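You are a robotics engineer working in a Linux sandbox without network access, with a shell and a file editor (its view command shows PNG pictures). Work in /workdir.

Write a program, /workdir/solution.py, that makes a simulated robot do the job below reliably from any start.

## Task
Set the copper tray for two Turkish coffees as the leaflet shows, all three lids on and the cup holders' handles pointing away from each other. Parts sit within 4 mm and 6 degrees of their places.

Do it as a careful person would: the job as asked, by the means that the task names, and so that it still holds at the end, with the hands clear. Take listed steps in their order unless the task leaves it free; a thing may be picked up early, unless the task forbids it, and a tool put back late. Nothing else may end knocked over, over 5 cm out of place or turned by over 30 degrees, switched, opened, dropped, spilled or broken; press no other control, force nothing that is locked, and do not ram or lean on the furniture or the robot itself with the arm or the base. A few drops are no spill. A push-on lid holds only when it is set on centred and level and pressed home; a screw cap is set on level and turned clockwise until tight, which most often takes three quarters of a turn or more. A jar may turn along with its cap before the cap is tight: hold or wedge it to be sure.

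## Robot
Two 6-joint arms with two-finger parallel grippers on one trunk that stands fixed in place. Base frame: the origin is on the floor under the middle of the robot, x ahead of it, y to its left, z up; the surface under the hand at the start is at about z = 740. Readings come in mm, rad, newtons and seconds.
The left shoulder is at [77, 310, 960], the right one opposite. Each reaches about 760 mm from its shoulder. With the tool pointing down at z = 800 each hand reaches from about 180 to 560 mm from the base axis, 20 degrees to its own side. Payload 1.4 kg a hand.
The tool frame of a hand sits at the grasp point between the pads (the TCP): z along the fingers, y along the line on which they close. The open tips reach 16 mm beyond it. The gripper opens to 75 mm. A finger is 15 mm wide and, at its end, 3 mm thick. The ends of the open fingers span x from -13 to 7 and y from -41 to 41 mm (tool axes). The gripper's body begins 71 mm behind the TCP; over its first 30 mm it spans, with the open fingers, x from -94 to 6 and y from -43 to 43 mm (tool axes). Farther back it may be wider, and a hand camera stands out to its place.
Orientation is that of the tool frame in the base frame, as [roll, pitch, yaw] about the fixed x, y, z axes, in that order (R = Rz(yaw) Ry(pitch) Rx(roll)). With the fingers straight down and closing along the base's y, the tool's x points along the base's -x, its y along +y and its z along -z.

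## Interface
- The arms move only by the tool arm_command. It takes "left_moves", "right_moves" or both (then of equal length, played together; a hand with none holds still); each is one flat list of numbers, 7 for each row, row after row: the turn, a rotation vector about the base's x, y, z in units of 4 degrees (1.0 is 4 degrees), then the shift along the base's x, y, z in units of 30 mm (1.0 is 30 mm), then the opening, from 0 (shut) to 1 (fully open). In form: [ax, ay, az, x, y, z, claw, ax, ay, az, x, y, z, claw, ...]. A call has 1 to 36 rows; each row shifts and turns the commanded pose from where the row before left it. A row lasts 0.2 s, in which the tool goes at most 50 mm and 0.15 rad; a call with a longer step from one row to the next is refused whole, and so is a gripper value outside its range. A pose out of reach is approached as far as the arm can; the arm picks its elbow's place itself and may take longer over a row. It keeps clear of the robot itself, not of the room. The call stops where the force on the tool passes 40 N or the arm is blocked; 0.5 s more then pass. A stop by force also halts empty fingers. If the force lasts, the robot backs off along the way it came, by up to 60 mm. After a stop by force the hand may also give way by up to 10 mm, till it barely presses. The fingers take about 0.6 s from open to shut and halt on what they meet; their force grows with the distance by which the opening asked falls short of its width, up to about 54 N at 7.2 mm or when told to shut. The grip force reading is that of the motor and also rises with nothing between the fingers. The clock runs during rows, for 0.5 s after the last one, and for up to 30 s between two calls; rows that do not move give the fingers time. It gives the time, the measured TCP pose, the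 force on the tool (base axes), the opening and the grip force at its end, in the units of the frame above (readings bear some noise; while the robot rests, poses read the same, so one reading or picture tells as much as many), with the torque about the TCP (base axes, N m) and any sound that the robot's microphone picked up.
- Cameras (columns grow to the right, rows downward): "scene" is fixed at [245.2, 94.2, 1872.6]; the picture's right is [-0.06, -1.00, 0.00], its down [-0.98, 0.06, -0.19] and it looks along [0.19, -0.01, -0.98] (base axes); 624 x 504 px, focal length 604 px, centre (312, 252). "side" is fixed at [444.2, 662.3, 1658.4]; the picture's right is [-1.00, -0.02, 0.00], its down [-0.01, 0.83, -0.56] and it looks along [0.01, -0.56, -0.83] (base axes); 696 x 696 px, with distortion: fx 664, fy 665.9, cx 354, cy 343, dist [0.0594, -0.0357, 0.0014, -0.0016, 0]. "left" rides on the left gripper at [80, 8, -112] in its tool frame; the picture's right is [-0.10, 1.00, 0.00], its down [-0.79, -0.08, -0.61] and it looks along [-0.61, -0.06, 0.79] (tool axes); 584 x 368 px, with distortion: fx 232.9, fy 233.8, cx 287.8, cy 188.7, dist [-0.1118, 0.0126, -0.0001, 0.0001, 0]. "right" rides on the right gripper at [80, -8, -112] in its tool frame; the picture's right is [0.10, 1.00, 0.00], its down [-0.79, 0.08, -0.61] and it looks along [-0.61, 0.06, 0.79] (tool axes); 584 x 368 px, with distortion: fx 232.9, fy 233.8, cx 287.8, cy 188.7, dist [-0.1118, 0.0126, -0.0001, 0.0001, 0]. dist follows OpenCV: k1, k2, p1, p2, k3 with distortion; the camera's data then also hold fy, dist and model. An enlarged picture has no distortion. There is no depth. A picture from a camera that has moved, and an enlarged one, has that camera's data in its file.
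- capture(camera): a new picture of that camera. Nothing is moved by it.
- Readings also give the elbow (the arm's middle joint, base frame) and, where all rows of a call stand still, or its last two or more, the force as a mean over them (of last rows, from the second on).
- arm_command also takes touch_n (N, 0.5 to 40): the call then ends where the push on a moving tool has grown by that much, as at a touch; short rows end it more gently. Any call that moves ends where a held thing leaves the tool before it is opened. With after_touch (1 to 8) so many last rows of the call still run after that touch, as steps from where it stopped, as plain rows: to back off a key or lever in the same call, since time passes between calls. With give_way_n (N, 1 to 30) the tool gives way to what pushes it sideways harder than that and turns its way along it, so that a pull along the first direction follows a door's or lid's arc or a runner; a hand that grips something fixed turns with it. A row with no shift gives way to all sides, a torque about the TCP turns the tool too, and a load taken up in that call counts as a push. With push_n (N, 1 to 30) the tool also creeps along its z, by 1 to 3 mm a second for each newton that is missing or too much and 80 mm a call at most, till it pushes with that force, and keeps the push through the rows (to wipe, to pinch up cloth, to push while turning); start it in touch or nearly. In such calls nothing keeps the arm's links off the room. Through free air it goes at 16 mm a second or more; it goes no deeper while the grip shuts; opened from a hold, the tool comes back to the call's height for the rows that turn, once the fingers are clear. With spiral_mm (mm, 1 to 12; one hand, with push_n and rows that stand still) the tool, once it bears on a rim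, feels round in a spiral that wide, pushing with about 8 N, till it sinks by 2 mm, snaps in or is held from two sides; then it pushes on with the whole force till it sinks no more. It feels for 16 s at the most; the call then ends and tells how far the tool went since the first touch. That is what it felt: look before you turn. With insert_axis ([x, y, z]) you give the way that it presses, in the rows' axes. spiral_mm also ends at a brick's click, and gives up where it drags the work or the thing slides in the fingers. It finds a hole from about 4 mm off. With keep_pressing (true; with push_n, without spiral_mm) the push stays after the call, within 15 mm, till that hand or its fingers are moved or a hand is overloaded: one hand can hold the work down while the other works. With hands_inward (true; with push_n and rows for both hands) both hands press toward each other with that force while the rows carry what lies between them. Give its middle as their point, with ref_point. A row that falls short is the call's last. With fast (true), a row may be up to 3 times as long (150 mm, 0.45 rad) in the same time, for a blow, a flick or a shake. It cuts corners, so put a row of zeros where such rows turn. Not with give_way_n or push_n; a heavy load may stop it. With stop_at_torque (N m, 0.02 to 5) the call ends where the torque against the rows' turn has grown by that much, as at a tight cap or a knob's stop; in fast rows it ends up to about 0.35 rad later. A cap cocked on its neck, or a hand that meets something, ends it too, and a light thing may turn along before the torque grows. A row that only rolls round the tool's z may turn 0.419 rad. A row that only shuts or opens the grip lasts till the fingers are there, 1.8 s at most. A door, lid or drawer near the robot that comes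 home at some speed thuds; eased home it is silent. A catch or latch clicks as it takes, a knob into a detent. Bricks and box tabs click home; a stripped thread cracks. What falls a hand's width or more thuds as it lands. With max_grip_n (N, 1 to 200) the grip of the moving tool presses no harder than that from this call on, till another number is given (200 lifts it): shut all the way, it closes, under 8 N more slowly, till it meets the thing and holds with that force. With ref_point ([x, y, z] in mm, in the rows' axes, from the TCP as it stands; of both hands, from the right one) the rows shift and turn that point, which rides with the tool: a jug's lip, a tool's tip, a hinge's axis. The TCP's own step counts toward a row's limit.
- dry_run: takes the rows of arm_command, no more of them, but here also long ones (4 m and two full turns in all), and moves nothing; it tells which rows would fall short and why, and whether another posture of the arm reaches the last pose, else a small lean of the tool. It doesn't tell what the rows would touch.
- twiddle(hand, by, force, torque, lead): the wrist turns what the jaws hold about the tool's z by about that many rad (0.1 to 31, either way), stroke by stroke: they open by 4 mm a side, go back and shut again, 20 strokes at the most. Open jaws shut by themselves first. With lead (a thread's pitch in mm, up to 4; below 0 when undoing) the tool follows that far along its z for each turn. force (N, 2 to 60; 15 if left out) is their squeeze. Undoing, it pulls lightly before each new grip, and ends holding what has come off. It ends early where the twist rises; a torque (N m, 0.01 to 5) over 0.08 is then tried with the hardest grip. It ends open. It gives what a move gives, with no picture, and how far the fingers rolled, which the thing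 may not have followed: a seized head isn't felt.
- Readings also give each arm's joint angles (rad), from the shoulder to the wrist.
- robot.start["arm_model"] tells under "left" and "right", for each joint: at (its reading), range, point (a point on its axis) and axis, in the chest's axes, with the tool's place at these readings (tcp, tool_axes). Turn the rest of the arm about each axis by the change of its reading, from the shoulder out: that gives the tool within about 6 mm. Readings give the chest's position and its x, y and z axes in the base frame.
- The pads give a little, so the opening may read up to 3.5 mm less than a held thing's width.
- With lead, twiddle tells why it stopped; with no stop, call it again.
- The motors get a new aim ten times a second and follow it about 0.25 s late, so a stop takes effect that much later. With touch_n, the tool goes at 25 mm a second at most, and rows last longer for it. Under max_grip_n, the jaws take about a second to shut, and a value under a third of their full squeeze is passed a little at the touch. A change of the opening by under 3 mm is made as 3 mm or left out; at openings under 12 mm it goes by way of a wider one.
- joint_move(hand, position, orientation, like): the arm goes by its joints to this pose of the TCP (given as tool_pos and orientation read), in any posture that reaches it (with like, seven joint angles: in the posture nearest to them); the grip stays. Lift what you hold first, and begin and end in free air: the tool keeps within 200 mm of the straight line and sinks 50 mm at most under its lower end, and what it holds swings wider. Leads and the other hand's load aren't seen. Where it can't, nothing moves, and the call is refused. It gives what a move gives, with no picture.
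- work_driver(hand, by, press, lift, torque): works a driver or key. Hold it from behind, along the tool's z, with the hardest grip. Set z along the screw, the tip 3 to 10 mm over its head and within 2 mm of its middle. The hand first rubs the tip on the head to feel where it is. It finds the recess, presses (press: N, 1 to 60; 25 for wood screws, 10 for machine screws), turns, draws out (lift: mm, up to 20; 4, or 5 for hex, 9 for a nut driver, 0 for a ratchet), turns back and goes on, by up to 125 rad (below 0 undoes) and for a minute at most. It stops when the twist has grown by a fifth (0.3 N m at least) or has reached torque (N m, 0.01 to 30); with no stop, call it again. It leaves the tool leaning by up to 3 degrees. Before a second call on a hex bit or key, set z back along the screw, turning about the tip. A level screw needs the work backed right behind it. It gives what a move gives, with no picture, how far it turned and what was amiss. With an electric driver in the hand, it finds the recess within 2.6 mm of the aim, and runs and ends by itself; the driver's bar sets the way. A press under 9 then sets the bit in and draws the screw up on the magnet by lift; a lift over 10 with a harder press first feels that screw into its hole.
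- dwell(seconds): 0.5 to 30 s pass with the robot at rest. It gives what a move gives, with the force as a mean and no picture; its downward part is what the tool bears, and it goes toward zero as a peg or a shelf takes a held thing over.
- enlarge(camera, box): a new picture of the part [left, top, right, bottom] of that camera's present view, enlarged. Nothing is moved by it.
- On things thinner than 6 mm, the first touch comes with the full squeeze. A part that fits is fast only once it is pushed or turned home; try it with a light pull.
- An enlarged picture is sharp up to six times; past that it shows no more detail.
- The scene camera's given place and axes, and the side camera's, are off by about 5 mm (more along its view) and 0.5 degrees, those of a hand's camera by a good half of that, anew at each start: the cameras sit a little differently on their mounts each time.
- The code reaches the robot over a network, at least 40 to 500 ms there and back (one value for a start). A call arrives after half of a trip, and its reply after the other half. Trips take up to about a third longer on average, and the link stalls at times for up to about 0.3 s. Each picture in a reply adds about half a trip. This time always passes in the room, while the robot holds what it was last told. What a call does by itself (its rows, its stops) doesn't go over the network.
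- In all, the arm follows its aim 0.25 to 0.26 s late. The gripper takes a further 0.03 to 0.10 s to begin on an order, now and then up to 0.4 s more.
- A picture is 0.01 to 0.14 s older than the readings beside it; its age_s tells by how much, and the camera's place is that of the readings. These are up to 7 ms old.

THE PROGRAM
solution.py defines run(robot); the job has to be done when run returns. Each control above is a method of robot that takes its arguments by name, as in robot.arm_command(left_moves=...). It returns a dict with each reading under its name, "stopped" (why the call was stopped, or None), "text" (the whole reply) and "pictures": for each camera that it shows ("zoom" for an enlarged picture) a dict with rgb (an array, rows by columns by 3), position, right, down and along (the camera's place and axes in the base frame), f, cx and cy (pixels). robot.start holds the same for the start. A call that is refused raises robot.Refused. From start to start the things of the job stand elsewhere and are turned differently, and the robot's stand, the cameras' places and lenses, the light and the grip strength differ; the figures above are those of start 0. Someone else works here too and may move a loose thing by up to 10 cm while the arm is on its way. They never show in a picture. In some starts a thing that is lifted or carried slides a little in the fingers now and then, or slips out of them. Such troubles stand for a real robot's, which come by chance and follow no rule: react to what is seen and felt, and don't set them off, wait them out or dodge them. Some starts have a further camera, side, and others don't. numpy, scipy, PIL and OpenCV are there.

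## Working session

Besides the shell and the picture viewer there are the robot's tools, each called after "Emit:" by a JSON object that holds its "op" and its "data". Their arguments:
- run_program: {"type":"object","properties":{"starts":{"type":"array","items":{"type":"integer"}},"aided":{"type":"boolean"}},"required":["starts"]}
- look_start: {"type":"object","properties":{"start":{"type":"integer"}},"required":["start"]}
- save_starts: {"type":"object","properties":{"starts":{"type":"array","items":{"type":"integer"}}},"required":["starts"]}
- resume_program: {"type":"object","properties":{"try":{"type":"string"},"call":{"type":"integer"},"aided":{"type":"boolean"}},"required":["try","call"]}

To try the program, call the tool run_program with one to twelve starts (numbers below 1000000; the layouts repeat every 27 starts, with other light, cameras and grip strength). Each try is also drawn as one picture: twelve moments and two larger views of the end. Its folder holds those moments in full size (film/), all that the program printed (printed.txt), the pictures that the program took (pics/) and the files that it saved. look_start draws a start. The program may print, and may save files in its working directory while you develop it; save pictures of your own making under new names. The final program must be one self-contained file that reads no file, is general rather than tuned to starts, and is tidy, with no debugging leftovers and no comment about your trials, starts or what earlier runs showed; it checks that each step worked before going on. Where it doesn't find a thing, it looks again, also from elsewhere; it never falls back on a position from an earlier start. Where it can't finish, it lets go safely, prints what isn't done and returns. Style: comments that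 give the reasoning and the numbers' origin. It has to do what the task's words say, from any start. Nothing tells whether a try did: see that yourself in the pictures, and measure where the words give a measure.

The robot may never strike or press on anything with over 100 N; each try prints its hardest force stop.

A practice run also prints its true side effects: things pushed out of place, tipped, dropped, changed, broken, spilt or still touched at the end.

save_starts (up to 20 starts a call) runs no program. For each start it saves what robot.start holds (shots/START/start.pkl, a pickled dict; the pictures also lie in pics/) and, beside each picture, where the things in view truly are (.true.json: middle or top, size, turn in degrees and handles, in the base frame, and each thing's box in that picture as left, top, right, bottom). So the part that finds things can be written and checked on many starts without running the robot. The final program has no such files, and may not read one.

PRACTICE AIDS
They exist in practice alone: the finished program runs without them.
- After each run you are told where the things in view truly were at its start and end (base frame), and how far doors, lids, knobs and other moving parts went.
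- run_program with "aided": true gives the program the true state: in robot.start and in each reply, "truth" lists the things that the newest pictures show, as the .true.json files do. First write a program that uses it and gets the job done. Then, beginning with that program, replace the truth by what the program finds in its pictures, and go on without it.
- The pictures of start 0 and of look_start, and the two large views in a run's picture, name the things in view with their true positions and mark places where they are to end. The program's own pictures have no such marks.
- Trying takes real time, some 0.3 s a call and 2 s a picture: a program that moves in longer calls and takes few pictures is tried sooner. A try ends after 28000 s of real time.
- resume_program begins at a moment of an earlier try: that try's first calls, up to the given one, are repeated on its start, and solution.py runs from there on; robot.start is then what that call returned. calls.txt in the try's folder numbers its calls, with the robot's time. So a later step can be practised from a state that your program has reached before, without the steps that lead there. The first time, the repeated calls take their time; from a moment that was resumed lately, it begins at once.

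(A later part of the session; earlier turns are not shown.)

```bash
cd /workdir && cat parts/p4_table.py parts/p5_arm.py
```

```text
# ------------------------------------------------------------------ the map of the table

PARTS = {BOWL: 1, BOWL_LID: 1, GLASS: 2, SAUCER: 2, HOLDER: 2, CUP: 2, CUP_LID: 2}     # from the leaflet
FOUND = 0.45         # a part in plain view scores 0.5 to 0.95, its outline on a bare place under 0.35


class Ground:
    """Heights of all that isn't a part, in cells of 4 mm: the table, the boards, the cloth,
    the leaflet and the robot's own bench."""

    cell, corner, shape = 4.0, np.array([60.0, -800.0]), (235, 400)

    def __init__(self, view):
        self.x, self.y = (np.indices(self.shape) + 0.5) * self.cell + self.corner[:, None, None]
        points = np.c_[self.x.ravel(), self.y.ravel(), np.full(self.x.size, TABLE + BOARD / 2)]
        uv = view.project(points)[0].reshape(*self.shape, 2)
        shown = view.shows(points, 3).reshape(self.shape)
        data = view.sample(cv2.blur(view.data, (5, 5)), uv)
        # Hues count from the wood's, which fills most of the middle of the table.
        middle = shown & (self.x > 200) & (self.x < 700) & (np.abs(self.y) < 500)
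        green = np.where(shown, np.percentile(data[middle, 1], 55) - data[..., 1], 0)
        # The boards are 0.5 greener than it, the cloth about 1; it may go on outside the picture.
        cloth = cv2.morphologyEx(np.uint8(green > 0.76), cv2.MORPH_OPEN, np.ones((7, 7)))
        cloth = cv2.morphologyEx(cloth, cv2.MORPH_CLOSE, np.ones((7, 7)))
        cloth |= cv2.dilate(cloth, np.ones((21, 21))) & np.uint8(~shown)
        self.heights = np.full(self.shape, TABLE, np.float32)
        teal = np.where(shown & (cloth == 0), np.clip(green / 0.2 - 1.8, -1, 1), 0).astype(np.float32)
        for _ in range(2):
            board = self.find_board(teal)
            self.heights[board] = TABLE + BOARD
            teal[board] = -1
        # The heap of cloth is up to 100 mm high and falls off toward its border.
        inside = cv2.distanceTransform(cv2.dilate(cloth, np.ones((3, 3))), cv2.DIST_L2, 3) * self.cell
        self.heights = np.maximum(self.heights, TABLE + np.minimum(2.5 * inside, 100))
        self.heights = np.maximum(self.heights, TABLE + self.find_leaflet(view, uv, shown & (cloth == 0)))
        self.heights[self.x < 168] = 880                  # the bench that the arms stand on
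        self.levels = np.arange(TABLE + 2, 1040, self.cell)
        self.aside = np.array([cv2.distanceTransform(np.uint8(self.heights < z), cv2.DIST_L2, 3).clip(0, 99)
                               for z in self.levels]) * self.cell - self.cell / 2
        step = cv2.morphologyEx(self.heights.astype(np.float32), cv2.MORPH_GRADIENT, np.ones((2, 2)))
        self.level_for = cv2.distanceTransform(np.uint8(step < 1), cv2.DIST_L2, 3) * self.cell

    def find_board(self, teal):
        """The cells of the rectangle of 220 by 290 mm that holds the most teal and has the least round it."""
        best, area = 0.25, np.zeros(self.shape, bool)
        u, v = (np.indices((101, 101)) - 50) * self.cell
        for yaw in np.radians(np.arange(0, 180, 1.5)):
            def beyond(u, v):
                return np.maximum(np.abs(u * math.cos(yaw) + v * math.sin(yaw)) - 145,
                                  np.abs(v * math.cos(yaw) - u * math.sin(yaw)) - 110)
            d = beyond(u, v)
            kernel = np.clip(-d / 3, -1, 1) * (d < 12) * np.where(d < -12, 0.2, 1)
            scores = cv2.filter2D(teal, -1, np.float32(kernel / np.abs(kernel).sum()), borderType=cv2.BORDER_CONSTANT)
            at = np.unravel_index(scores.argmax(), self.shape)
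            if scores[at] > best:
                best, area = scores[at], beyond(self.x - self.x[at], self.y - self.y[at]) < 0
        return area

    def find_leaflet(self, view, uv, shown):
        """Heights of the leaflet: the one large patch of fine print.  It leans back by 37 degrees
        from its lower edge, which lies up to 40 mm before the print."""
        strokes = cv2.morphologyEx(np.ascontiguousarray(view.data[..., 0]), cv2.MORPH_BLACKHAT, np.ones((7, 7)))
        strokes = view.sample(cv2.dilate(np.float32(strokes > 0.2), np.ones((5, 5))), uv)
        behind = shown & (self.x > 600) & (cv2.dilate(self.heights, np.ones((9, 9))) < TABLE + 1)
        dense = cv2.morphologyEx(np.uint8(cv2.blur(strokes * behind, (21, 21)) > 0.15), cv2.MORPH_CLOSE, np.ones((9, 1)))
        count, labels, stats, _ = cv2.connectedComponentsWithStats(cv2.morphologyEx(dense, cv2.MORPH_OPEN, np.ones((9, 31))))
        if count < 2:
            return 0
        patch = labels == 1 + stats[1:, cv2.CC_STAT_AREA].argmax()
        front = np.percentile(self.x[patch], 2)
        sides = self.y[patch & (self.x < front + 100)]
        across = (self.y > sides.min() - 25) & (self.y < sides.max() + 25)
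        return np.clip((self.x - front + 25) / math.tan(math.radians(37)), 0, 280) * across

    def index(self, points):
        cells = ((np.asarray(points)[..., :2] - self.corner) / self.cell).astype(np.intp)
        return np.clip(cells[..., 0], 0, self.shape[0] - 1), np.clip(cells[..., 1], 0, self.shape[1] - 1)

    def distance(self, points):
        i, j = self.index(points)
        level = np.clip((points[..., 2] - TABLE) / self.cell, 0, len(self.levels) - 1).astype(np.intp)
        above = points[..., 2] - self.heights[i, j]
        return np.where(above < 0, above, np.minimum(above, self.aside[level, i, j]))

    def support(self, point, radius):
        """The height that a foot of this radius stands on, and whether that is sure to be level."""
        at = self.index(point)
        if self.level_for[at] > radius + 6 and self.heights[at] < TABLE + BOARD + 1:
            return float(self.heights[at]), True
        return TABLE + BOARD / 2, False


def find_tray(view, screens=()):
    """The tray in the scene picture.  Its rim gives the place; the rings tell which way round."""
    top = view.facing(np.array([480.0, 50.0, TABLE + 8]), 480, 0.5, along=-UP)
    finder, guesses = Finder(top), []
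    for yaw in np.radians(np.arange(0, 180, 3)):
        rows = Thing(TRAY, Pose([480, 50, TABLE], about_z(yaw))).edges(top.pose.p, 2.5)
        score, shift = finder.best(rows[rows[:, 9] == PLAIN], 95)[0]
        guesses.append((score, yaw, top.ray_to(top.size / 2 + shift, TABLE + 8)))
    trays = []
    for _, yaw, point in sorted(guesses, key=lambda g: -g[0])[:3]:
        for flip in (0, math.pi):
            tray = Thing(TRAY, Pose([*point[:2], TABLE], about_z(yaw + flip)))
            fit([view], [tray], [loose(tray, 8, 0.1, 0.05, 4)], [8, 5, 3, 2], screens)
            trays.append(tray)
    return max(trays, key=lambda tray: tray.score + tray.gold)


def turn_to_handle(views, holder, screens):
    """Turns a holder about its axis till the handle lies on the picture's."""
    start, scores = holder.pose, []
    angles = np.radians(np.arange(0, 360, 5))
    for angle in angles:
        holder.pose = start * Pose(R=about_z(angle))
        rows = holder.edges(views[0].pose.p, 3.0, screens, handle_only=True)
        rows = rows[views[0].shows(rows[:, :3], 3)]
        _, offset, strength, _ = views[0].measure(rows, 3.0) if len(rows) else (0, np.zeros((0, 1)), 0, 0)
        scores.append((strength * np.exp(-0.5 * (offset / 1.5) ** 2)).max(axis=1).sum() / (len(rows) + 6))
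    holder.pose = start * Pose(R=about_z(angles[np.argmax(scores)]))


def attitudes(shape, upright):
    """(azimuth, tilt) to look for: standing, also on a board's edge; or every other way to rest."""
    if upright:
        return [(0.0, 0.0)] + [(a, math.radians(18)) for a in np.arange(6) * math.pi / 3]
    return [(a, tilt) for tilt in {round(t * 5) / 5 for t in shape.rests if t > 0.5}
            for a in (np.arange(24) * math.pi / 12 if tilt < 3 else [0.0])]


def guesses(view, point, reach, shapes, upright, count=1):
    """The best places of the shapes' outlines within reach of a point, as (score, part)."""
    finder, found = Finder(view.facing(point, reach + 54, 1.0)), []
    for shape in shapes:
        for azimuth, tilt in attitudes(shape, upright):
            part = Thing(shape, shape.resting(point, TABLE + BOARD / 2, azimuth, tilt))
            height = part.middle[2]
            part.pose = part.pose.shifted(point - part.middle)
            for score, shift in finder.best(part.edges(view.pose.p, 5.0, with_handle=False), 54, count):
                middle = finder.view.ray_to(finder.view.size / 2 + shift, height)
                found.append((score, Thing(shape, part.pose.shifted(middle - point))))
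    return sorted(found, key=lambda guess: -guess[0])


class Table:
    """Where the tray and the parts are believed to be."""

    def __init__(self, ground, tray):
        self.ground, self.tray, self.parts = ground, tray, []

    @property
    def things(self):
        return [self.tray] + self.parts

    def missing(self):
        return [shape for shape, count in PARTS.items() if sum(p.shape is shape for p in self.parts) < count]

    def on_tray(self, point, margin=0.0):
        return bool(np.all(np.abs(self.tray.pose.into(point)[:2]) < TRAY.half + margin))

    def support(self, part):
        point, radius = (part.pose.p, part.shape.foot) if part.tilt < 35 else (part.middle, part.shape.bound)
        if self.on_tray(point, radius):
            return TABLE + TRAY.floor + 1, False
        return self.ground.support(point, radius)

    def clearance(self, balls, radii, skip=()):
        """The least gap between anything on the table and each set of balls (..., n, 3)."""
        gaps = self.ground.distance(balls)
        low, high = balls.reshape(-1, 3).min(axis=0), balls.reshape(-1, 3).max(axis=0)
        for thing in self.things:
            middle, reach = thing.middle, thing.shape.bound + 70
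            if thing not in skip and np.all((middle > low - reach) & (middle < high + reach)):
                near = np.sum((balls - middle) ** 2, axis=-1) < reach ** 2
                gaps[near] = np.minimum(gaps[near], thing.shape.distance(thing.pose.into(balls[near])))
        return (gaps - radii).min(axis=-1)

    def rest(self, view, part, screens):
        """Fits a part that rests on something.  A far camera can't tell its height, so the part is
        slid along the line of sight till it touches what the map has under it.  Gives its merit."""
        for reaches in ([5, 3], [2.5, 1.5]):
            height, level = self.support(part)
            part.flat = level and part.tilt < 8
            ray = part.middle - view.pose.p
            part.pose = part.pose.shifted(ray * (height + part.shape.drop(part.pose.R) - part.pose.p[2]) / ray[2])
            if part.flat:
                part.pose = part.pose.turned(swing(part.pose.axis, UP), part.middle)
                part.pose.p[2] = height
            freedom = loose(part, 5, 0.2, 0.2) if part.flat else loose(part, 5, 1.5, 10)
            fit([view], [part], [freedom], reaches, screens, with_handle=False)
        if part.shape is HOLDER and part.score > 0.35:
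            turn_to_handle([view], part, screens)
        fit([view], [part], [loose(part, 2, 0.2, 0.2 if part.flat else 4, 4)], [1.5, 1], screens, step=2.0)
        # On a level place a part hardly ever stands aslant.
        return part.score + 0.5 * part.gold - 0.12 * (level and 8 < part.tilt < 35)

    def search(self, view, closer, upright, screens=()):
        """Looks for the missing parts in a picture, patch by patch.  closer(point) gives an enlarged
        picture of a likely spot; the spot goes to the shape that fits it best."""
        found, spots = [], []
        # Within 3.5 degrees of a patch's middle a part looks much the same.
        half = 0.06 * (view.pose.p[2] - TABLE) + 12
        for x in np.arange(200 + half, 860 + half, 2 * half):
            for y in np.arange(-640 + half, 720 + half, 2 * half):
                point = np.array([x, y, TABLE + 30])
                if view.shows(point + half * np.array([[1, 1, 0], [1, -1, 0], [-1, 1, 0], [-1, -1, 0]]), 8).any():
                    found += guesses(view, point, 1.25 * half, self.missing(), upright, 2)
        for score, guess in sorted(found, key=lambda g: -g[0]):
            if score < 0.25 or len(spots) > 24 or not self.missing():
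                break
            if (guess.shape in self.missing() and view.shows(guess.middle, 10)[0]
                    and self.ground.distance(guess.middle) > -25 and not self.taken(guess, view)
                    and all(np.linalg.norm(guess.middle - spot) > 20 for spot in spots)):
                spots.append(guess.middle)
                self.identify(closer(guess.middle), guess.middle, upright, self.parts + list(screens))

    def identify(self, view, point, upright, screens):
        """Adds the part that shows near the point, if it is one that is missing."""
        found = guesses(view, point, 20, PARTS, True) + ([] if upright else guesses(view, point, 20, self.missing(), False))
        tried = {}
        for score, part in sorted(found, key=lambda g: -g[0] - 0.05 * (g[1].tilt < 1)):
            rivals = sum(t.shape is part.shape and (t.tilt < 45) == (part.tilt < 45) for t in tried)
            if rivals < 3 and score > 0.6 * found[0][0]:
                tried[part] = self.rest(view, part, screens)
        part = max(tried, key=tried.get, default=None)
        if part and min(part.score, part.gold) > FOUND and part.shape in self.missing() and not self.taken(part, view):
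            self.parts.append(part)

    def taken(self, part, view):
        """Whether a known part, or one of the tray's gold rings, shows where this one is guessed."""
        if any(np.linalg.norm(p.middle - part.middle) < 0.6 * (p.shape.radius + part.shape.radius) for p in self.parts):
            return True
        rows, eye = part.edges(view.pose.p, 5.0), self.tray.pose.into(view.pose.p)
        rays = self.tray.pose.into(rows[rows[:, 9] != PLAIN, :3]) - eye
        on_floor = (eye + rays * (TRAY.ring_z - eye[2]) / rays[:, 2:])[:, :2]
        return any(np.sum(np.abs(np.linalg.norm(on_floor - (x, y), axis=1) - r) < 3) > 0.38 * len(rays)
                   for x, y, r in TRAY.rings.values())


# ------------------------------------------------------------------ moving an arm

class Trouble(Exception):
    """A step didn't work.  The table is then looked over anew, and the step is tried again."""


OPEN = 75.0
# Friction holds each joint till its command leads by this much (rad), as small steps show.
LEAD = np.array([0.004, 0.0135, 0.010, 0.007, 0.008, 0.006])
# What no offset explains of the tool's true place; it is new after 150 mm of travel.
WANDER = spread_of(1.5, 1.5, 0.35, 0.35)


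class Arm:
    """An arm, with a running estimate (a Kalman filter) of where its tool truly is.  The state
    is the six joints' offsets, a shift against the map, and a small rest that wanders."""

    def __init__(self, robot, side):
        self.robot, self.side, self.name = robot, side, 'left' if side > 0 else 'right'
        self.state = np.zeros(15)
        self.doubt = block_diag(np.eye(6) * math.radians(2) ** 2, np.diag([8.0, 8.0, 3.0]) ** 2, WANDER)
        self.held, self.grip = None, None            # the held part, and its pose in the tool's frame
        self.read = self.aim = self.reading(robot.start)
        self.note(robot.start)
        self.mount = self.read.inverse() * View(robot.start['pictures'][self.name]).pose
        self.opening, self.parked, self.aligned = self.gap, False, False
        self.heading, self.sag = np.zeros(6), np.zeros(6)      # each joint's last way, and its steady miss

    def reading(self, reply):
        return Pose(reply[self.name + '_tool_pos'],
                    Rotation.from_euler('xyz', reply[self.name + '_orientation']).as_matrix())

    def note(self, reply):
        before, self.read, self.gap = self.read, self.reading(reply), reply[self.name + '_finger_gap']
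        self.q = joints_for(self.read.p, self.read.R, self.side)[0]
        way = np.linalg.norm(self.read.p - before.p) + 150 * np.linalg.norm(turn_of(self.read.R @ before.R.T))
        kept = np.r_[np.ones(9), np.full(6, math.exp(-way / 150))]
        self.state *= kept
        self.doubt *= np.outer(kept, kept)
        self.doubt[9:, 9:] += (1 - kept[-1] ** 2 + 0.1 * min(way, 1)) * WANDER      # with the gears' play
        self.update()

    def tool_at(self, q):
        pose = chain(q + self.state[:6], self.side)[0]
        return Pose(pose.p + self.state[6:9] + self.state[9:12], turn(self.state[12:]) @ pose.R)

    def joints(self, p, R):
        """The readings at which the tool is truly at these poses, and their slack."""
        return joints_for(p - self.state[6:9] - self.state[9:12], turn(-self.state[12:]) @ R,
                          self.side, self.state[:6])

    def update(self):
        self.tool = self.tool_at(self.q)
        if self.held:
            self.held.pose = self.tool * self.grip

    def jacobian(self):
        """How the tool shifts and turns with each number of the state."""
        pose, points, axes = chain(self.q + self.state[:6], self.side)
        return np.c_[np.c_[np.cross(axes, pose.p - points), axes].T, np.eye(6)[:, :3], np.eye(6)]

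    def freedom(self, members):
        J = self.jacobian()
        return Freedom(members, self.tool.p, J @ self.doubt @ J.T)

    def learn(self, freedom):
        """Takes over what a fit has found out about the tool's place."""
        gain = self.doubt @ self.jacobian().T @ np.linalg.inv(freedom.covariance)
        self.state += gain @ freedom.moved
        self.doubt -= gain @ (freedom.covariance - freedom.left_over) @ gain.T
        # The joints act on the tool not quite linearly; the rest takes up the difference.
        tool, found = self.tool_at(self.q), freedom.members[0].pose
        self.state[9:] += np.r_[found.p - tool.p, turn_of(found.R @ tool.R.T)]
        self.update()

    def play(self, aims, **options):
        """Commands these poses, one row each."""
        rows, self.parked = [], False
        for aim in aims:
            shift, angle = aim.p - self.aim.p, turn_of(aim.R @ self.aim.R.T)
            n = 1 + int(max(np.linalg.norm(shift) / 49, np.linalg.norm(angle) / 0.148))    # a row's limits
            rows += [[*np.degrees(angle) / 4 / n, *shift / 30 / n, self.opening / OPEN]] * n
            self.aim = aim
        for first in range(0, len(rows), 36):
            moves = {self.name + '_moves': np.ravel(rows[first:first + 36]).tolist()}
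            reply = self.robot.arm_command(**moves, **options)
            self.note(reply)
            if reply['stopped']:
                self.aim, self.heading = self.read, np.zeros(6)
                raise Trouble(f"the {self.name} arm was stopped: {reply['stopped']}")

    def follow(self, path, learn=True):
        """Goes through joint readings, one row each; every joint is led by its friction."""
        aims, last = [], self.q
        for q in path:
            self.heading = np.clip(self.heading + (q - last) / 0.0015, -1, 1)
            aims.append(chain(q + self.sag + self.heading * LEAD, self.side)[0])
            last = q
        self.play(aims + aims[-1:])
        if learn:
            self.sag = np.clip(self.sag + 0.5 * (last - self.q), -0.04, 0.04)

    def line(self, goal, speed, learn=True):
        """Takes the tool straight to a true pose."""
        self.follow(self.readings_for(eased([self.tool, goal], speed)), learn)

    def readings_for(self, poses):
        q = self.joints(np.array([pose.p for pose in poses]), np.array([pose.R for pose in poses]))[0]
        return np.clip(q, LOW + 0.01, HIGH - 0.01)

    def trim(self, point, shift, angle):
        """Shifts a point that rides with the tool by a few mm, level.  Shoulder and elbow stay: they
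        stick and then jump by 3 mm.  A single step swings on, so 0.6 of the lead is enough."""
        J = self.jacobian()[:, :6]
        J[:3] += np.cross(J[3:].T, point - self.tool.p).T
        weights, free = np.array([1, 1, 0.1, 20, 20, 20]), [0, 3, 4, 5]
        J = J * weights[:, None]
        step = np.zeros(6)
        step[free] = np.linalg.lstsq(J[:, free], np.r_[shift[:2], 0, angle] * weights, rcond=None)[0]
        worth = np.abs(step) * np.linalg.norm(J, axis=0) > 0.3
        self.heading = np.where(worth, np.sign(step), self.heading)
        q = np.where(worth, self.q + step + self.sag + 0.6 * self.heading * LEAD,
                     joints_for(self.aim.p, self.aim.R, self.side)[0])
        self.play([chain(q, self.side)[0]] * 2)

    def fingers(self, opening, **options):
        self.opening = min(opening, OPEN)
        self.play([self.aim] * 2, **options)

    def calibrate(self):
        """The camera sits up to 13 mm off its stated place.  The open fingers show where."""
        picture = self.robot.enlarge(camera=self.name, box=[197, 110, 387, 230])['pictures']['zoom']
        view, hand, found = View(picture), Thing(HandShape(self.gap), Pose()), []
        for along in (-5, 0, 5, 10):
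            for aside in (-3, 3):
                view.pose = self.mount.shifted(along * self.mount.axis + [0, aside, 0])
                fit([view], [hand], [Freedom([view], view.pose.p, spread_of(6, 6, 0.3, 0.3))],
                    [6, 3, 1.5, 0.8, 0.6], step=1.5)
                found.append((hand.score, view.pose))
        score, mount = max(found, key=lambda f: f[0])
        if score > 0.6:
            self.mount = mount
        return score > 0.6

    def views(self, point, half):
        """An enlarged picture round the point and a wide one, from where the camera truly is."""
        wide = View(self.robot.capture(camera=self.name)['pictures'][self.name], self.tool * self.mount)
        return [enlarged(self.robot, self.name, wide, point, half), wide]


def eased(poses, speed):
    """Poses for rows along a chain of poses that gather speed and lose it again.  speed is
    in mm a row; a turn counts by the way of a point 250 mm from its axis."""
    steps = [max(np.linalg.norm(b.p - a.p), 250 * np.linalg.norm(turn_of(b.R @ a.R.T)), 1e-6)
             for a, b in zip(poses, poses[1:])]
    way = np.r_[0, np.cumsum(steps)]
    n = 1 + int(way[-1] / speed + min(2, way[-1] / 10))
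    pace = np.minimum(np.minimum(np.arange(1, n + 1), np.arange(n, 0, -1)), 3)
    rows = []
    for at in np.interp(np.cumsum(pace) / pace.sum() * way[-1], way, np.arange(len(way))):
        k = min(int(at), len(steps) - 1)
        a, b = poses[k:k + 2]
        rows.append(Pose(a.p + (at - k) * (b.p - a.p), turn((at - k) * turn_of(b.R @ a.R.T)) @ a.R))
    return rows
```

```bash
cd /workdir && cat parts/p6_plan.py
```

```text
# ------------------------------------------------------------------ choosing grasps and ways

class Hold:
    """How a part is held: at a point of its frame, where it is so wide, and with that point so far
    along the tool's z.  The fingers close along the part's y and open by room to each side."""

    def __init__(self, point, width, along, room):
        self.point, self.width, self.along, self.room = np.array(point, float), width, along, room

    def opening(self, share=1.0):
        return min(OPEN, self.width + 2 * self.room * share)


HOLDS = {
    # Vessels are held by the rim.  Only 19 mm of a cup stand out of its holder.
    BOWL: Hold([0, 0, 43], 59.7, 2, 9), GLASS: Hold([0, 0, 70], 45.6, -4, 10),
    HOLDER: Hold([0, 0, 41], 54.0, 2, 9), CUP: Hold([0, 0, 44], 50.6, 3, 10),
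    # Lids are held by the knob.
    BOWL_LID: Hold([0, 0, 46], 11.4, 6, 12), CUP_LID: Hold([0, 0, 35], 11.4, 6, 12),
    # A saucer is wider than the hand opens: one fingertip goes into its well, the other outside the rim.
    SAUCER: Hold([0, 31.8, 3.5], 27.0, HandShape.tip, 7)}
TURNS = np.array([about_z(a) for a in np.radians(np.arange(0, 360, 10))])
HOVER = 55.0         # the first look at a part or a seat is from this far
RELAY = 8.0          # the cost of setting a part down on the way


def grips_of(shape, upright):
    """Poses of the tool in the part's frame, with the hand leaning by various angles."""
    hold, grips = HOLDS[shape], []
    limit = 45 if shape is SAUCER else 60 if upright else 150
    for tilt in np.radians(np.arange(-limit, limit + 1, 15 if not upright else 7.5)):
        R = lean(0, tilt)
        if shape is SAUCER:            # the tip's lower corner has to be in the well
            pad = [0.5 + 5 * np.clip(3 * tilt, -1, 1), 0, hold.along]
            grips += [Pose(hold.point * [1, sign, 1] - R @ pad, R) for sign in (1, -1)]
        else:                          # from the side, the glass is taken nearer to its middle
            lower = 18 * abs(math.sin(tilt)) * (shape is GLASS)
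            grips.append(Pose(hold.point - lower * UP - R @ [-1, 0, hold.along], R))
    return grips


def away(R):
    """The way in which the empty hand comes to a part and leaves it: half up, half along the fingers."""
    return unit(UP - R[..., 2])


def grasp_costs(table, arm, part, pose, grips, opening, turns=TURNS):
    """How awkward it is to hold the part at that pose, for each grip and each turn of the grip
    about the part's axis.  Infinite where the arm doesn't reach or the hand would touch."""
    R = pose.R @ turns @ np.array([grip.R for grip in grips])[:, None]
    p = pose.out(np.einsum('tij,gj->gti', turns, np.array([grip.p for grip in grips])))
    ways = np.stack([0 * p] + [away(R) * d for d in (12, 30, HOVER)] + [0 * p + UP * d for d in (15, 35)])
    slack = arm.joints(p + ways, np.broadcast_to(R, (len(ways), *R.shape)))[1].min(axis=0)
    balls = HandShape(opening).balls(arm.mount.p)
    gap = np.where((slack > 0.04) & (R[..., 2, 2] < -0.3), np.inf, -1.0)
    for way in ways:
        good = gap > 1
        if good.any():
            centres = (p + way)[good, None] + balls[:, :3] @ R[good].transpose(0, 2, 1)
            gap[good] = np.minimum(gap[good], table.clearance(centres, balls[:, 3], [part]))
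            if way is not ways[0] and way.any():
                continue
            own = pose.into(centres[:, balls[:, 2] < -25])       # the hand's body against the part itself
            gap[good] = np.minimum(gap[good], 8 + (part.shape.distance(own, False) - balls[balls[:, 2] < -25, 3]).min(axis=1))
    if part.shape is HOLDER:           # the fingers stay 45 degrees away from the handle
        gap[np.abs(R[..., 1] @ pose.R[:, 0]) > 0.71] = -1
    tilt = np.arccos(np.clip(-R[..., 2, 2], -1, 1))
    cost = ((tilt / 0.75) ** 2 + (np.maximum(14 - gap, 0) / 7) ** 2 + (np.maximum(0.3 - slack, 0) / 0.18) ** 2
            + (np.maximum(5 - gap, 0) / 2) ** 2)
    return np.where(gap > 1, cost, np.inf)


def free_spots(table, part):
    """Level places near the robot with room for the part and the fingers, well apart."""
    x, y = np.mgrid[240:580:20, -380:381:20].reshape(2, -1)
    points = np.c_[x, y, np.full(len(x), TABLE)].astype(float)
    room = np.full(len(points), 110.0)
    for other in table.parts:
        if other is not part:
            room = np.minimum(room, np.linalg.norm((points - other.middle)[:, :2], axis=1) - other.shape.bound)
    spots = []
    for k in np.argsort(-room + 0.2 * np.abs(x - 340), kind='stable'):
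        point, radius = points[k], part.shape.bound
        point[2], level = table.ground.support(point, radius)
        if (level and room[k] > radius + 20 and not table.on_tray(point, radius + 10) and len(spots) < 9
                and all(np.linalg.norm(point - spot) > 100 for spot in spots)):
            spots.append(point)
    return spots


def relay_poses(table, part):
    """Ways to set the part down on the table: standing, or lying as it does, turned any way."""
    poses = []
    for spot in free_spots(table, part):
        poses.append(Pose(spot))
        if part.tilt > 45:
            for R in TURNS[::4]:
                pose = Pose(R=R @ part.pose.R)
                poses.append(pose.shifted([*(spot - pose.out(part.shape.middle))[:2], spot[2] + part.shape.drop(pose.R)]))
    return poses


class Move:
    """One carrying of a part: the arm, its grip, and a place on the table (None for the seat)."""

    def __init__(self, cost, part, arm=None, grip=None, relay=None):
        self.cost, self.part, self.arm, self.grip, self.relay = cost, part, arm, grip, relay


def first_move(table, arms, part, goal, relays=True):
    """The first move of the least awkward way to bring a part to the goal.  A part that lies, or
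    that no one grasp takes to its seat, is set down on the table once or twice on the way."""
    grips, hold = grips_of(part.shape, part.tilt < 45), HOLDS[part.shape]

    def costs(pose, share):
        return np.array([grasp_costs(table, arm, part, pose, grips, hold.opening(share)) for arm in arms])

    def kept(cost):
        """A round part may be let go with any turn; a holder keeps the turn it is taken with."""
        return cost if part.shape is HOLDER else cost.min(axis=-1, keepdims=True)

    def move(total, relay):
        a, g, t = np.unravel_index(total.argmin(), total.shape)
        return Move(total.min(), part, arms[a], Pose(R=TURNS[t]) * grips[g], relay)
    take, put = costs(part.pose, 1.0), kept(costs(goal, 0.6))
    best = move(take + put, None)
    if best.cost < RELAY + 2 or not relays or not np.isfinite(take).any():
        return best
    poses, stops = [], []
    for pose in relay_poses(table, part):
        cost = costs(pose, 1.0)
        for t in range(0, len(TURNS), 3) if part.shape is HOLDER and pose.axis[2] > 0.99 else [0]:
            poses.append(pose * Pose(R=TURNS[t]))
            stops.append(kept(np.roll(cost, -t, axis=-1)))
    if not stops:
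        return best
    flat = np.array(stops).reshape(len(stops), -1)
    onward = RELAY + (flat + put.ravel()).min(axis=1)
    onward = np.minimum(onward, [RELAY + ((flat + stop).min(axis=1) + onward).min() for stop in flat])
    return min([best] + [move(take + stop + rest, pose) for pose, stop, rest in zip(poses, stops, onward)],
               key=lambda m: m.cost)


def raised(arm, pose, height):
    """The pose lifted to that height, and drawn toward the shoulder where it would be out of reach."""
    if height <= pose.p[2]:
        return pose
    inward = unit((shoulder(arm.side) - pose.p) * [1, 1, 0])
    p = np.array([*pose.p[:2], height]) + np.arange(0, 160, 10)[:, None] * inward
    slack = arm.joints(p, np.broadcast_to(pose.R, (len(p), 3, 3)))[1]
    return Pose(p[np.argmax(np.minimum(slack, 0.04))], pose.R)


def way_to(table, arm, goal):
    """Rows of joint readings from the present pose up, across and down to the goal, as low as
    leaves 20 mm of room.  The joints turn evenly on the way across, so all of it is in reach."""
    balls = HandShape(max(arm.gap, arm.opening)).balls(arm.mount.p)
    if arm.held:
        load = arm.grip.out(arm.held.shape.hull_points())
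        balls = np.vstack([balls, np.c_[load, np.zeros(len(load))]])

    def room(poses):
        if table is None:
            return math.inf
        return table.clearance(np.array([pose.out(balls[:, :3]) for pose in poses]), balls[:, 3], [arm.held]).min()
    wanted, ways = min(20, room([arm.tool, goal]) - 2), []
    for height in np.arange(min(arm.tool.p[2], goal.p[2]), 1030, 15):
        first, last = raised(arm, arm.tool, height), raised(arm, goal, height)
        across = []
        for share, q in zip(np.linspace(0, 1, 24), np.linspace(*arm.readings_for([first, last]), 24)):
            pose = arm.tool_at(q)
            if arm.held:               # the load doesn't swing out of its tilt
                axis = unit(((1 - share) * first.R + share * last.R) @ arm.grip.axis)
                level = pose.turned(swing(pose.R @ arm.grip.axis, axis), pose.p)
                pose = level if axis[2] > 0.9 and arm.joints(level.p, level.R)[1] > 0 else pose
            across.append(raised(arm, pose, height))
        legs = [[arm.tool, first], across, [last, goal]]
        gap = min(room([pose for leg in legs for pose in eased(leg, 15)]) - wanted, room(across[5:-5]) - 20)
        ways.append((gap, legs))
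        if gap >= 0:
            break
    legs = max(ways, key=lambda way: way[0])[1]
    return arm.readings_for([pose for leg in legs for pose in eased(leg, 28 if arm.held else 40)])
```

```bash
cd /workdir && cat parts/p7_job.py; cat dev/build.py dev/hooks.py dev/quick.py dev/mk.sh dev/exp1.py dev/sh.py dev/core.py
```

```text
# ------------------------------------------------------------------ the job

class Seat:
    """A place of the leaflet: on a ring of the tray, or on the part of another seat."""

    def __init__(self, table, shape, ring, below=None, height=TRAY.floor):
        self.table, self.shape, self.ring, self.below, self.height = table, shape, ring, below, height
        self.part = None

    @property
    def base(self):
        return self.below.part if self.below else self.table.tray

    @property
    def pose(self):
        """The holders' handles point along the tray, away from its middle."""
        x, y, _ = TRAY.rings[self.ring]
        p = self.base.pose.out([0, 0, self.height] if self.below else [x, y, self.height])
        return Pose(p, about_z(self.table.tray.pose.yaw + math.pi * (x < 0)))


def leaflet_steps(table):
    """The seats of the leaflet's steps 2 to 8; the tray of step 1 lies ready."""
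    bowl = [Seat(table, BOWL, 'bowl')]
    saucers = [Seat(table, SAUCER, 'saucer' + end) for end in '-+']

    def onto(seats, shape, height):
        return [Seat(table, shape, seat.ring, seat, height) for seat in seats]
    holders = onto(saucers, HOLDER, 3.5)
    cups = onto(holders, CUP, 17.0)
    return [bowl, onto(bowl, BOWL_LID, 39.2), [Seat(table, GLASS, 'glass' + end) for end in '-+'],
            saucers, holders, cups, onto(cups, CUP_LID, 41.0)]


GRIP_FORCE = 20.0


class Job:
    def __init__(self, robot):
        self.robot, self.table, self.steps = robot, None, []
        self.arms = [Arm(robot, 1), Arm(robot, -1)]

    @property
    def seats(self):
        return [seat for step in self.steps for seat in step]

    @property
    def riders(self):
        return [seat.part for seat in self.seats if seat.part]

    # -------------------------------------------------------------- going about

    def travel(self, arm, goal):
        for other in self.arms:
            if other is not arm:
                self.park(other)
        arm.follow(way_to(self.table, arm, goal))

    def park(self, arm):
        """Beside the table, where the arm hides nothing from the scene camera."""
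        if not arm.parked:
            arm.follow(way_to(self.table, arm, Pose([150, 560 * arm.side, 1000], lean(1.2 * arm.side, 0))))
            arm.parked = True

    # -------------------------------------------------------------- looking from above

    def survey(self):
        """Finds the tray and all the parts with the scene camera."""
        for arm in self.arms:
            self.park(arm)
        wide = View(self.robot.start['pictures']['scene'])
        w, h = wide.size // 3
        view = View(stitched([self.robot.enlarge(camera='scene', box=[int(i * w), int(j * h), int(i * w + w), int(j * h + h)])
                              ['pictures']['zoom'] for i in range(3) for j in range(3)]))

        def closer(point):
            return enlarged(self.robot, 'scene', wide, point, 70)
        if self.table is None:
            self.table = Table(Ground(view), find_tray(view))
            self.steps = leaflet_steps(self.table)
        else:
            self.recheck(view, closer)
        for upright in (True, False):
            if self.table.missing():
                self.table.search(view, closer, upright)

    def recheck(self, view, closer):
        """Follows the tray, and forgets the parts that are no longer where they were."""
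        table, tray = self.table, self.table.tray
        group = [tray] + self.riders
        fit([view], group, [Freedom(group, tray.middle, spread_of(4, 0.01, 0.01, 1))], [8, 5, 3, 2], table.parts)
        for part in list(table.parts):
            zoom = closer(part.middle)
            if not zoom.shows(part.middle, 20)[0]:
                continue
            if part in group:
                continue
            table.rest(zoom, part, table.parts)
            if min(part.score, part.gold) < FOUND:
                table.parts.remove(part)

    # -------------------------------------------------------------- looking with a hand

    def look(self, arm, point, targets, coarse=False):
        """Fits all that the hand's camera sees near the point.  That tells where the tool truly is,
        how it holds its load, and where the targets are: things, each with its covariance."""
        table, views = self.table, arm.views(point, 75)
        hand, load = Thing(HandShape(arm.gap), arm.tool), [arm.held] if arm.held else []
        eye = arm.freedom([hand] + views + load)
        near = [thing for thing in table.things if thing not in load and (
            thing in targets or max(np.linalg.norm(thing.middle - point) - 170 - 100 * coarse,
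                                    np.linalg.norm(thing.middle - views[0].pose.p) - 360) < thing.shape.bound)]
        group, before = [table.tray] + self.riders, {thing: thing.pose for thing in table.things}
        freedoms = [eye, Freedom(group, table.tray.middle, spread_of(1.5, 0.01, 0.01, 0.3))]
        for thing in near + load:
            if thing in load:
                freedoms.append(Freedom(load, arm.tool.p, targets.get(thing, spread_of(1.5, 1.5, 2.5, 2.5))))
            elif thing in targets and thing is not table.tray:
                freedoms.append(Freedom([thing], thing.middle, targets[thing]))
            elif thing not in group:
                freedoms.append(Freedom([thing], thing.middle, unsure(thing, 2)))
        screens = [hand] + near + load
        if coarse:
            self.turn_onto(eye, views[1], near, screens)
        doubt = max(math.sqrt(np.trace(f.covariance[:3, :3]) / 3 + 100 ** 2 * f.covariance[3, 3] * (f is eye))
                    for f in freedoms)
        fit(views, near + load, freedoms, np.geomspace(np.clip(2.5 * doubt, 4, 10), 1.5, 5), screens)
        agreed = sum((t.score - 0.35) * t.seen for t in near) > -5
        for thing, pose in before.items():
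            if not (agreed and (thing in targets or thing in group or thing in load)):
                thing.pose = pose
        if not agreed:
            return not coarse and self.look(arm, point, targets, coarse=True)
        if load:
            arm.grip = hand.pose.inverse() * arm.held.pose
        arm.learn(eye)
        for thing in near:
            if thing.seen > 40 and thing.score < 0.2 and np.linalg.norm(thing.middle - views[0].pose.p) < 300:
                raise Trouble(f'a {thing.shape.name} is no longer where it was')
        return True

    @staticmethod
    def turn_onto(eye, view, things, screens):
        """An arm that hasn't looked yet is up to 30 mm off in what it sees.  This turns its camera
        till the picture roughly agrees with the map."""
        rows = np.vstack([thing.edges(view.pose.p, 4.0, screens) for thing in things])
        rows = rows[view.shows(rows[:, :3], 10)]
        if len(rows):
            finder = Finder(view.facing(rows[:, :3].mean(axis=0), 260, 1.0))
            (_, shift), roll = max(((finder.best(rows, 210, 1, roll)[0], roll) for roll in np.radians(np.arange(-7, 8))),
                                   key=lambda found: found[0][0])
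            angle = finder.view.pose.R @ [*(shift[::-1] * [1, -1] / finder.view.f), -roll]
            eye.apply(np.r_[np.cross(angle, eye.pivot - view.pose.p), angle])

    def align(self, arm):
        """Before its first grasp an arm looks at its own fingers, and at the tray from two sides."""
        toward = self.table.tray.middle - shoulder(arm.side)
        bearing = math.atan2(toward[1], toward[0])
        for reach, twist, tilt, height in ((340, 0.0, 0.0, 940), (430, -0.7 * arm.side, 0.3, 900)):
            p = shoulder(arm.side) + reach * direction(bearing + 0.25 * twist * -1, math.pi / 2)
            self.travel(arm, Pose([*p[:2], height], lean(bearing + twist, tilt)))
            arm.aligned = arm.aligned or arm.calibrate()
            if not self.look(arm, self.table.tray.middle, {}, coarse=True):
                raise Trouble("the hand's camera doesn't find the tray")

    # -------------------------------------------------------------- taking and setting down

    def choose(self, seats):
        """The next move of a step, and its seat.  Each of two like parts goes to the seat that
        suits both best."""
        parts = [part for part in self.table.parts if part.shape is seats[0].shape and part not in self.riders]
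        if not parts:
            raise Trouble(f'no {seats[0].shape.name} is found')
        for relays in (False, True):
            moves = {(part, seat): first_move(self.table, self.arms, part, seat.pose, relays)
                     for part in parts for seat in seats}
            pairs = min((list(zip(parts, order)) for order in (seats, seats[::-1])),
                        key=lambda pairs: sum(min(moves[pair].cost, 99) for pair in pairs))
            pair = min(pairs, key=lambda pair: moves[pair].cost)
            if moves[pair].cost < RELAY + 2:
                break
        if not np.isfinite(moves[pair].cost):
            raise Trouble(f'no grasp takes the {seats[0].shape.name} to its place')
        return moves[pair], pair[1]

    def find(self, arm, part, level):
        if not self.look(arm, part.middle, {part: unsure(part, level)}) or part.score < FOUND:
            raise Trouble(f'the {part.shape.name} is not where it was')

    def take(self, move):
        arm, part, hold = move.arm, move.part, HOLDS[move.part.shape]

        def over(distance):
            pose = part.pose * move.grip
            return pose.shifted(distance * away(pose.R))
        arm.opening = hold.opening()
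        self.travel(arm, over(HOVER))
        self.find(arm, part, 4)
        arm.line(over(20), 12)
        self.find(arm, part, 2)
        arm.line(over(0 if part.shape is not SAUCER else 6), 7)
        self.find(arm, part, 1.5)
        for _ in range(4):
            miss = over(0 if part.shape is not SAUCER else 6).p - arm.tool.p
            if np.linalg.norm(miss[:2]) > 1.2:
                arm.trim(arm.tool.p, miss, np.zeros(3))
            elif abs(miss[2]) > 1.5:
                arm.line(arm.tool.shifted(miss), 4)
        if part.shape is SAUCER:
            arm.line(over(0).shifted(-3 * UP), 4, learn=False)
        arm.fingers(0, max_grip_n=GRIP_FORCE)
        if not -4.5 < arm.gap - hold.width < 3:
            raise Trouble(f'the fingers closed to {arm.gap:.0f} mm on the {part.shape.name}')
        arm.held, arm.grip = part, arm.tool.inverse() * part.pose
        arm.grip.p[1] = move.grip.inverse().p[1]          # the fingers draw it to their middle
        arm.update()
        arm.line(arm.tool.shifted(25 * UP), 8)
        if not self.look(arm, part.middle, {part: spread_of(2.5, 2.5, 5, 5)}) or part.score < FOUND:
            raise Trouble(f'the {part.shape.name} does not sit in the fingers as it should')

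    def put(self, arm, seat, relay):
        part, hold = arm.held, HOLDS[arm.held.shape]

        def place():
            return relay or seat.pose

        def over(height):
            """The tool's pose that has the load so high over its place."""
            goal, now = place(), Pose(R=arm.grip.inverse().R)
            if part.shape is not HOLDER:
                R = stance @ arm.grip.R
                goal = Pose(goal.p, swing(R[:, 2], goal.axis) @ R)
            return goal.shifted(height * UP) * arm.grip.inverse()

        def look(base=0.2):
            targets = {} if relay else {seat.base: spread_of(base, 0.01, 0.01, 0.01)}
            if not self.look(arm, (part.pose.p + place().p) / 2 + 10 * UP, targets) or part.score < 0.35:
                raise Trouble(f'the {part.shape.name} or its place is not seen')
            return place().p - part.pose.p
        turns = TURNS[:1] if part.shape is HOLDER else TURNS
        costs = grasp_costs(self.table, arm, part, place(), [arm.grip.inverse()], hold.opening(0.6), turns)[0]
        if not np.isfinite(costs).any():
            raise Trouble(f'the {part.shape.name} cannot be set down as it is held')
        stance = place().R @ turns[costs.argmin()] @ arm.grip.R.T
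        self.travel(arm, over(40))
        look(base=1.5)
        for attempt in range(4):
            arm.line(over(7), 8)
            for _ in range(3):
                miss = look()
                if np.linalg.norm(miss[:2]) < (3 if relay else 1):
                    break
                for _ in range(3):
                    miss = place().p - part.pose.p
                    if np.linalg.norm(miss[:2]) > 0.7:
                        arm.trim(part.pose.p, miss, turn_of(over(0).R @ arm.tool.R.T))
            miss = place().p - part.pose.p
            arm.line(arm.tool.shifted(miss - 3 * UP), 5, learn=False)
            miss = look()
            if relay or (np.linalg.norm(miss[:2]) < 2.2 and miss[2] > -1.5):
                break
        arm.held, part.flat = None, False
        arm.fingers(hold.opening(0.6))
        arm.line(arm.tool.shifted(20 * away(arm.tool.R)), 7, learn=False)
        self.look(arm, part.middle, {part: spread_of(2, 1.5, 3, 3)})
        arm.line(arm.tool.shifted(25 * away(arm.tool.R)), 12)
        if not relay:
            self.confirm(seat, part)

    def confirm(self, seat, part):
        miss = part.pose.p - seat.pose.p
        print('placed', part.shape.name, miss, part.tilt, part.score, math.degrees(wrap(part.pose.yaw - seat.pose.yaw)))
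        seat.part, part.flat = part, True
        top = part.pose.out(part.shape.height * UP * (part.shape in (CUP, BOWL)))
        part.pose = Pose([*top[:2], seat.pose.p[2]], about_z(part.pose.yaw))

    def work(self):
        self.survey()
        while True:
            seats = next((open_ for step in self.steps if (open_ := [s for s in step if not s.part])), None)
            if not seats:
                break
            move, seat = self.choose(seats)
            if not move.arm.aligned:
                self.align(move.arm)
                continue
            self.take(move)
            self.put(move.arm, seat, move.relay)
        for arm in self.arms:
            self.park(arm)


def unsure(part, level):
    """The covariance of a part that is known to about so many mm."""
    return spread_of(level, 0.01, 0.01, 1.5 * level) if part.flat else spread_of(level, level, 1.5 * level, 1.5 * level)


def run(robot):
    Job(robot).work()
import glob,sys
def source(upto=None):
    return ''.join(open(f).read() for f in sorted(glob.glob('/workdir/parts/p*.py')) if upto is None or f.split('/')[-1]<upto)
if __name__=='__main__':
    s=source()
    if 'dev' in sys.argv:
        s+=open('/workdir/dev/hooks.py').read()+'''
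_run2=run
def run(robot):
    import contextlib
    with open('log.txt','w',buffering=1) as f, contextlib.redirect_stdout(f):
        try: _run2(robot)
        except Exception: traceback.print_exc(file=f)
    print(''.join(l[:200] for l in open('log.txt') if l.startswith(('!','real','Trouble','Done','Not done')) or 'Error' in l or 'Trouble:' in l))
'''
    open('/workdir/solution.py','w').write(s); print(len(s.splitlines()),'lines')


# ---- dev hooks
import time, pickle, traceback, os
np.set_printoptions(precision=1,suppress=True,linewidth=170)
def _draw(view,things,screens=(),step=3.0):
    im=view.rgb.copy()
    for t in things:
        rows=t.edges(view.pose.p,step,screens)
        if not len(rows): continue
        uv,n,sc,_=view.across(rows); uv=uv+n*(rows[:,10]*sc*(rows[:,9]==PLAIN))[:,None]
        for (u,v),kind,ok in zip(uv,rows[:,9],view.shows(rows[:,:3])):
            if ok: cv2.circle(im,(int((u-.5)*16),int((v-.5)*16)),14,[(0,255,0),(0,0,255),(255,0,255)][int(kind)],-1,cv2.LINE_AA,4)
    return im
_N=[0]; _last={}; _calls=[0]
_fit=fit
def fit(views,things,freedoms,*a,**k):
    _fit(views,things,freedoms,*a,**k); _last.update(views=views,things=things,freedoms=freedoms,screens=a[1] if len(a)>1 else ())
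    if len(views)==2:
        _N[0]+=1; os.makedirs('dbg',exist_ok=True)
        im=np.hstack([cv2.resize(_draw(v,things,a[1]),(584,368)) for v in views]); cv2.imwrite(f'dbg/{_N[0]:03d}.jpg',im[...,::-1],[1,88])
        e=freedoms[0]
        print(f'   L{_N[0]} c{_calls[0]} eye',e.moved[:3],np.degrees(e.moved[3:]),'|',' '.join(f'{f.members[0].shape.name}{f.moved[:3]}{np.degrees(f.moved[3:])}' for f in freedoms[1:] if len(f.members)==1 and f.members[0] in _last.get('focus',())),'|',' '.join(f'{t.shape.name}:{t.score:.2f}/{t.seen}' for t in things if t.seen))
def _wrap(cls,name,before=None,after=None):
    f=getattr(cls,name)
    def g(self,*a,**k):
        if before: before(self,*a,**k)
        r=f(self,*a,**k)
        if after: after(self,r,*a,**k)
        return r
    setattr(cls,name,g)
_wrap(Job,'look',lambda s,arm,point,targets,**k:_last.update(focus=list(targets)+[arm.held]))
_wrap(Job,'survey',None,lambda s,r:print(f'SURVEY c{_calls[0]} t{time.time()-_T0:.0f} tray',s.table.tray.pose.p,f'{math.degrees(s.table.tray.pose.yaw):.0f}','; '.join(f'{p.shape.name}{p.middle.round().astype(int).tolist()} {p.score:.2f}/{p.gold:.2f}'+(f' T{p.tilt:.0f}' if p.tilt>1 else '') for p in s.table.parts),'MISSING',[m.name for m in s.table.missing()]))
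_wrap(Job,'choose',None,lambda s,r,seats:print(f'CHOOSE c{_calls[0]} t{time.time()-_T0:.0f}',r[0].part.shape.name,r[0].part.middle,r[0].arm.name,f'cost {r[0].cost:.1f} lean {degrees_between(r[0].grip.axis,-UP):.0f}',r[1].ring,r[0].relay and (r[0].relay.p,r[0].relay.axis)))
_wrap(Arm,'fingers',None,lambda s,r,o,**k:print('   fingers',o,'gap',s.gap))
_wrap(Arm,'calibrate',lambda s:_last.update(m=s.mount),lambda s,r:print('   mount',r,s.mount.p-_last['m'].p))
_wrap(Arm,'line',None,lambda s,r,goal,*a,**k:print('   line miss',s.tool.p-goal.p,'sag',s.sag*1e3) if VERBOSE else None)
VERBOSE=False
class _Robot:
    def __init__(s,r): s._r=r; s.start=r.start; s.Refused=r.Refused
    def __getattr__(s,n):
        f=getattr(s._r,n)
        def g(**k):
            _calls[0]+=1; return f(**k)
        return g
_run=run
def run(robot):
    global _T0; _T0=time.time()
    try: _run(_Robot(robot))
    except Trouble: traceback.print_exc(file=__import__('sys').stdout)
    print('real time',time.time()-_T0)
NAMES={'metal saucer':SAUCER,'cup holder':HOLDER,'porcelain cup':CUP,'small cup lid':CUP_LID,'small water glass':GLASS,'footed sweet bowl':BOWL,'large sweet lid':BOWL_LID,'copper coffee tray':TRAY}
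def from_truth(t):
    sh=NAMES[t['name']]; R=about_z(np.radians(t['yaw'])); c=np.array(t['centre'])
    if sh is TRAY: return Thing(sh,Pose([c[0],c[1],740],R))
    if sh is HOLDER: c=c-R[:,0]*9.5
    th=Thing(sh,Pose(c-[0,0,sh.height/2] if t['tilt'] else [c[0],c[1],t['foot_top_z'][0]],R)); th.flat=not t['tilt']; return th
def quick(job):
    for arm in job.arms: job.park(arm)
    r=job.robot.capture(camera='scene'); T=[from_truth(t) for t in r['truth'] if t['name'] in NAMES]
    p=r['pictures']['scene']; p=dict(p,rgb=cv2.resize(p['rgb'],None,fx=3,fy=3),f=p['f']*3,cx=p['cx']*3,cy=p['cy']*3)
    job.table=Table(Ground(View(p)),T[0]); job.table.parts=T[1:]; job.steps=leaflet_steps(job.table)
#!/bin/bash
cd /workdir; python dev/build.py dev; cat dev/quick.py "$@" >> solution.py
def _run(robot):
    job=Job(robot); quick(job); arm=job.arms[1]; job.align(arm)
    part=min((p for p in job.table.parts if p.shape is SAUCER),key=lambda p:p.middle[1]); ims=[]
    job.table.parts=[p for p in job.table.parts]
    def truth():
        r=robot.capture(camera='right'); return min([t for t in r['truth'] if 'saucer' in t['name']],key=lambda t:t['centre'][1])
    def snap():
        v=arm.views(part.middle,45)[0]; ims.append(cv2.resize(v.rgb,(390,246)))
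    for psi,force,press,th in [(10,20,4,0),(10,7,4,0),(-10,15,4,0),(0,6,4,0),(-25,15,4,0),(8,20,4,25)]:
        inside=psi=='in'
        if inside: R=lean(0,math.radians(th)); grip=Pose([0,0,3.5]-R@[.5+th/5,0,14.2],R); op=18
        else: R=turn([math.radians(psi),0,0])@lean(0,math.radians(th)); grip=Pose([0,17.5,4.2]-R@[.5+th/5,-14.3,14.2],R); op=38
        c=grasp_costs(job.table,arm,part,part.pose.shifted(2*UP),[grip],op)[0]; grip=Pose(R=TURNS[c.argmin()])*grip
        def over(d): p=part.pose*grip; return p.shifted(d*UP)
        arm.opening=op; job.travel(arm,over(40)); part.pose=from_truth(truth()).pose; job.travel(arm,over(40)); part.flat=True; job.find(arm,part,4); arm.line(over(9),10); job.find(arm,part,2)
        for _ in range(3):
            m=over(9).p-arm.tool.p
            if np.linalg.norm(m[:2])>1: arm.trim(arm.tool.p,m,np.zeros(3))
        arm.line(over(-press),4,learn=False); print('psi',psi,force,press,'cost',c.min(),'at',arm.tool.p-over(0).p); snap()
        if inside: arm.fingers(32+force/7.5,max_grip_n=force); print('force',robot.dwell(seconds=.5)['right_grasp_force'])
        else: arm.fingers(0,max_grip_n=force)
        snap(); print('at',arm.tool.p-over(0).p)
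        try:
            for h in (4,8,14,25):
                arm.line(over(h),4); t=truth(); print('  ',h,round((arm.tool.p-over(0).p)[2],1),'gap',arm.gap,t['centre'],t['tilt'],t['foot_top_z'])
            snap(); robot.dwell(seconds=10); print(truth()); arm.line(over(-2),5,learn=False)
        except Trouble as e: print(e,arm.tool.p-over(0).p,arm.gap); snap()
        arm.fingers(op); arm.line(over(30),10); part.pose=from_truth(truth()).pose
        cv2.imwrite('a.png',np.vstack([np.hstack(ims[k:k+3]) for k in range(0,len(ims),3)])[...,::-1])
import sys,glob,cv2,numpy as np
d=sorted(glob.glob(f'/workdir/runs/{sys.argv[1]}*'))[-1]; half='h' in sys.argv
ns=[a for a in sys.argv[2:] if a!='h']
ims=[cv2.imread(f'{d}/dbg/{int(n):03d}.jpg') for n in ns]
for n,i in zip(ns,ims): cv2.putText(i,n,(4,18),0,.6,(255,0,255),2)
if half:
    ims=[i[:,:584] for i in ims]; ims+=[0*ims[0]]*(len(ims)%2); ims=[np.hstack(ims[k:k+2]) for k in range(0,len(ims),2)]
cv2.imwrite('/workdir/pics/a.png',np.vstack(ims))
import sys,pickle,glob,time; sys.path.insert(0,'/workdir/dev')
import build as _b
for _f in sorted(glob.glob('/workdir/parts/p*.py')): exec(compile(open(_f).read(),_f,'exec'),globals())
from mont import mont
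np.set_printoptions(precision=2,suppress=True,linewidth=170)
NAMES={'metal saucer':SAUCER,'cup holder':HOLDER,'porcelain cup':CUP,'small cup lid':CUP_LID,'small water glass':GLASS,'footed sweet bowl':BOWL,'large sweet lid':BOWL_LID,'copper coffee tray':TRAY}
def from_truth(t):
    sh=NAMES[t['name']]; R=about_z(np.radians(t['yaw'])); c=np.array(t['centre'])
    if sh is TRAY: return Thing(sh,Pose([c[0],c[1],740],R))
    if sh is HOLDER: c=c-R[:,0]*9.5
    return Thing(sh,Pose(c-[0,0,sh.height/2] if t['tilt'] else [c[0],c[1],t['foot_top_z'][0]],R))
def draw(view,things,screens=(),k=1,step=2.0,im=None):
    im=cv2.resize(view.rgb,None,fx=k,fy=k,interpolation=cv2.INTER_CUBIC) if im is None else im
    for t in things:
        rows=t.edges(view.pose.p,step,screens)
        if not len(rows): continue
        uv,n,sc,_=view.across(rows); uv=uv+n*(rows[:,10]*sc*(rows[:,9]==PLAIN))[:,None]
        for (u,v),kind,ok in zip(uv*k,rows[:,9],view.shows(rows[:,:3])):
            if ok: cv2.circle(im,(int((u-.5)*16),int((v-.5)*16)),14,[(0,255,0),(0,0,255),(255,0,255)][int(kind)],-1,cv2.LINE_AA,4)
    return im
```

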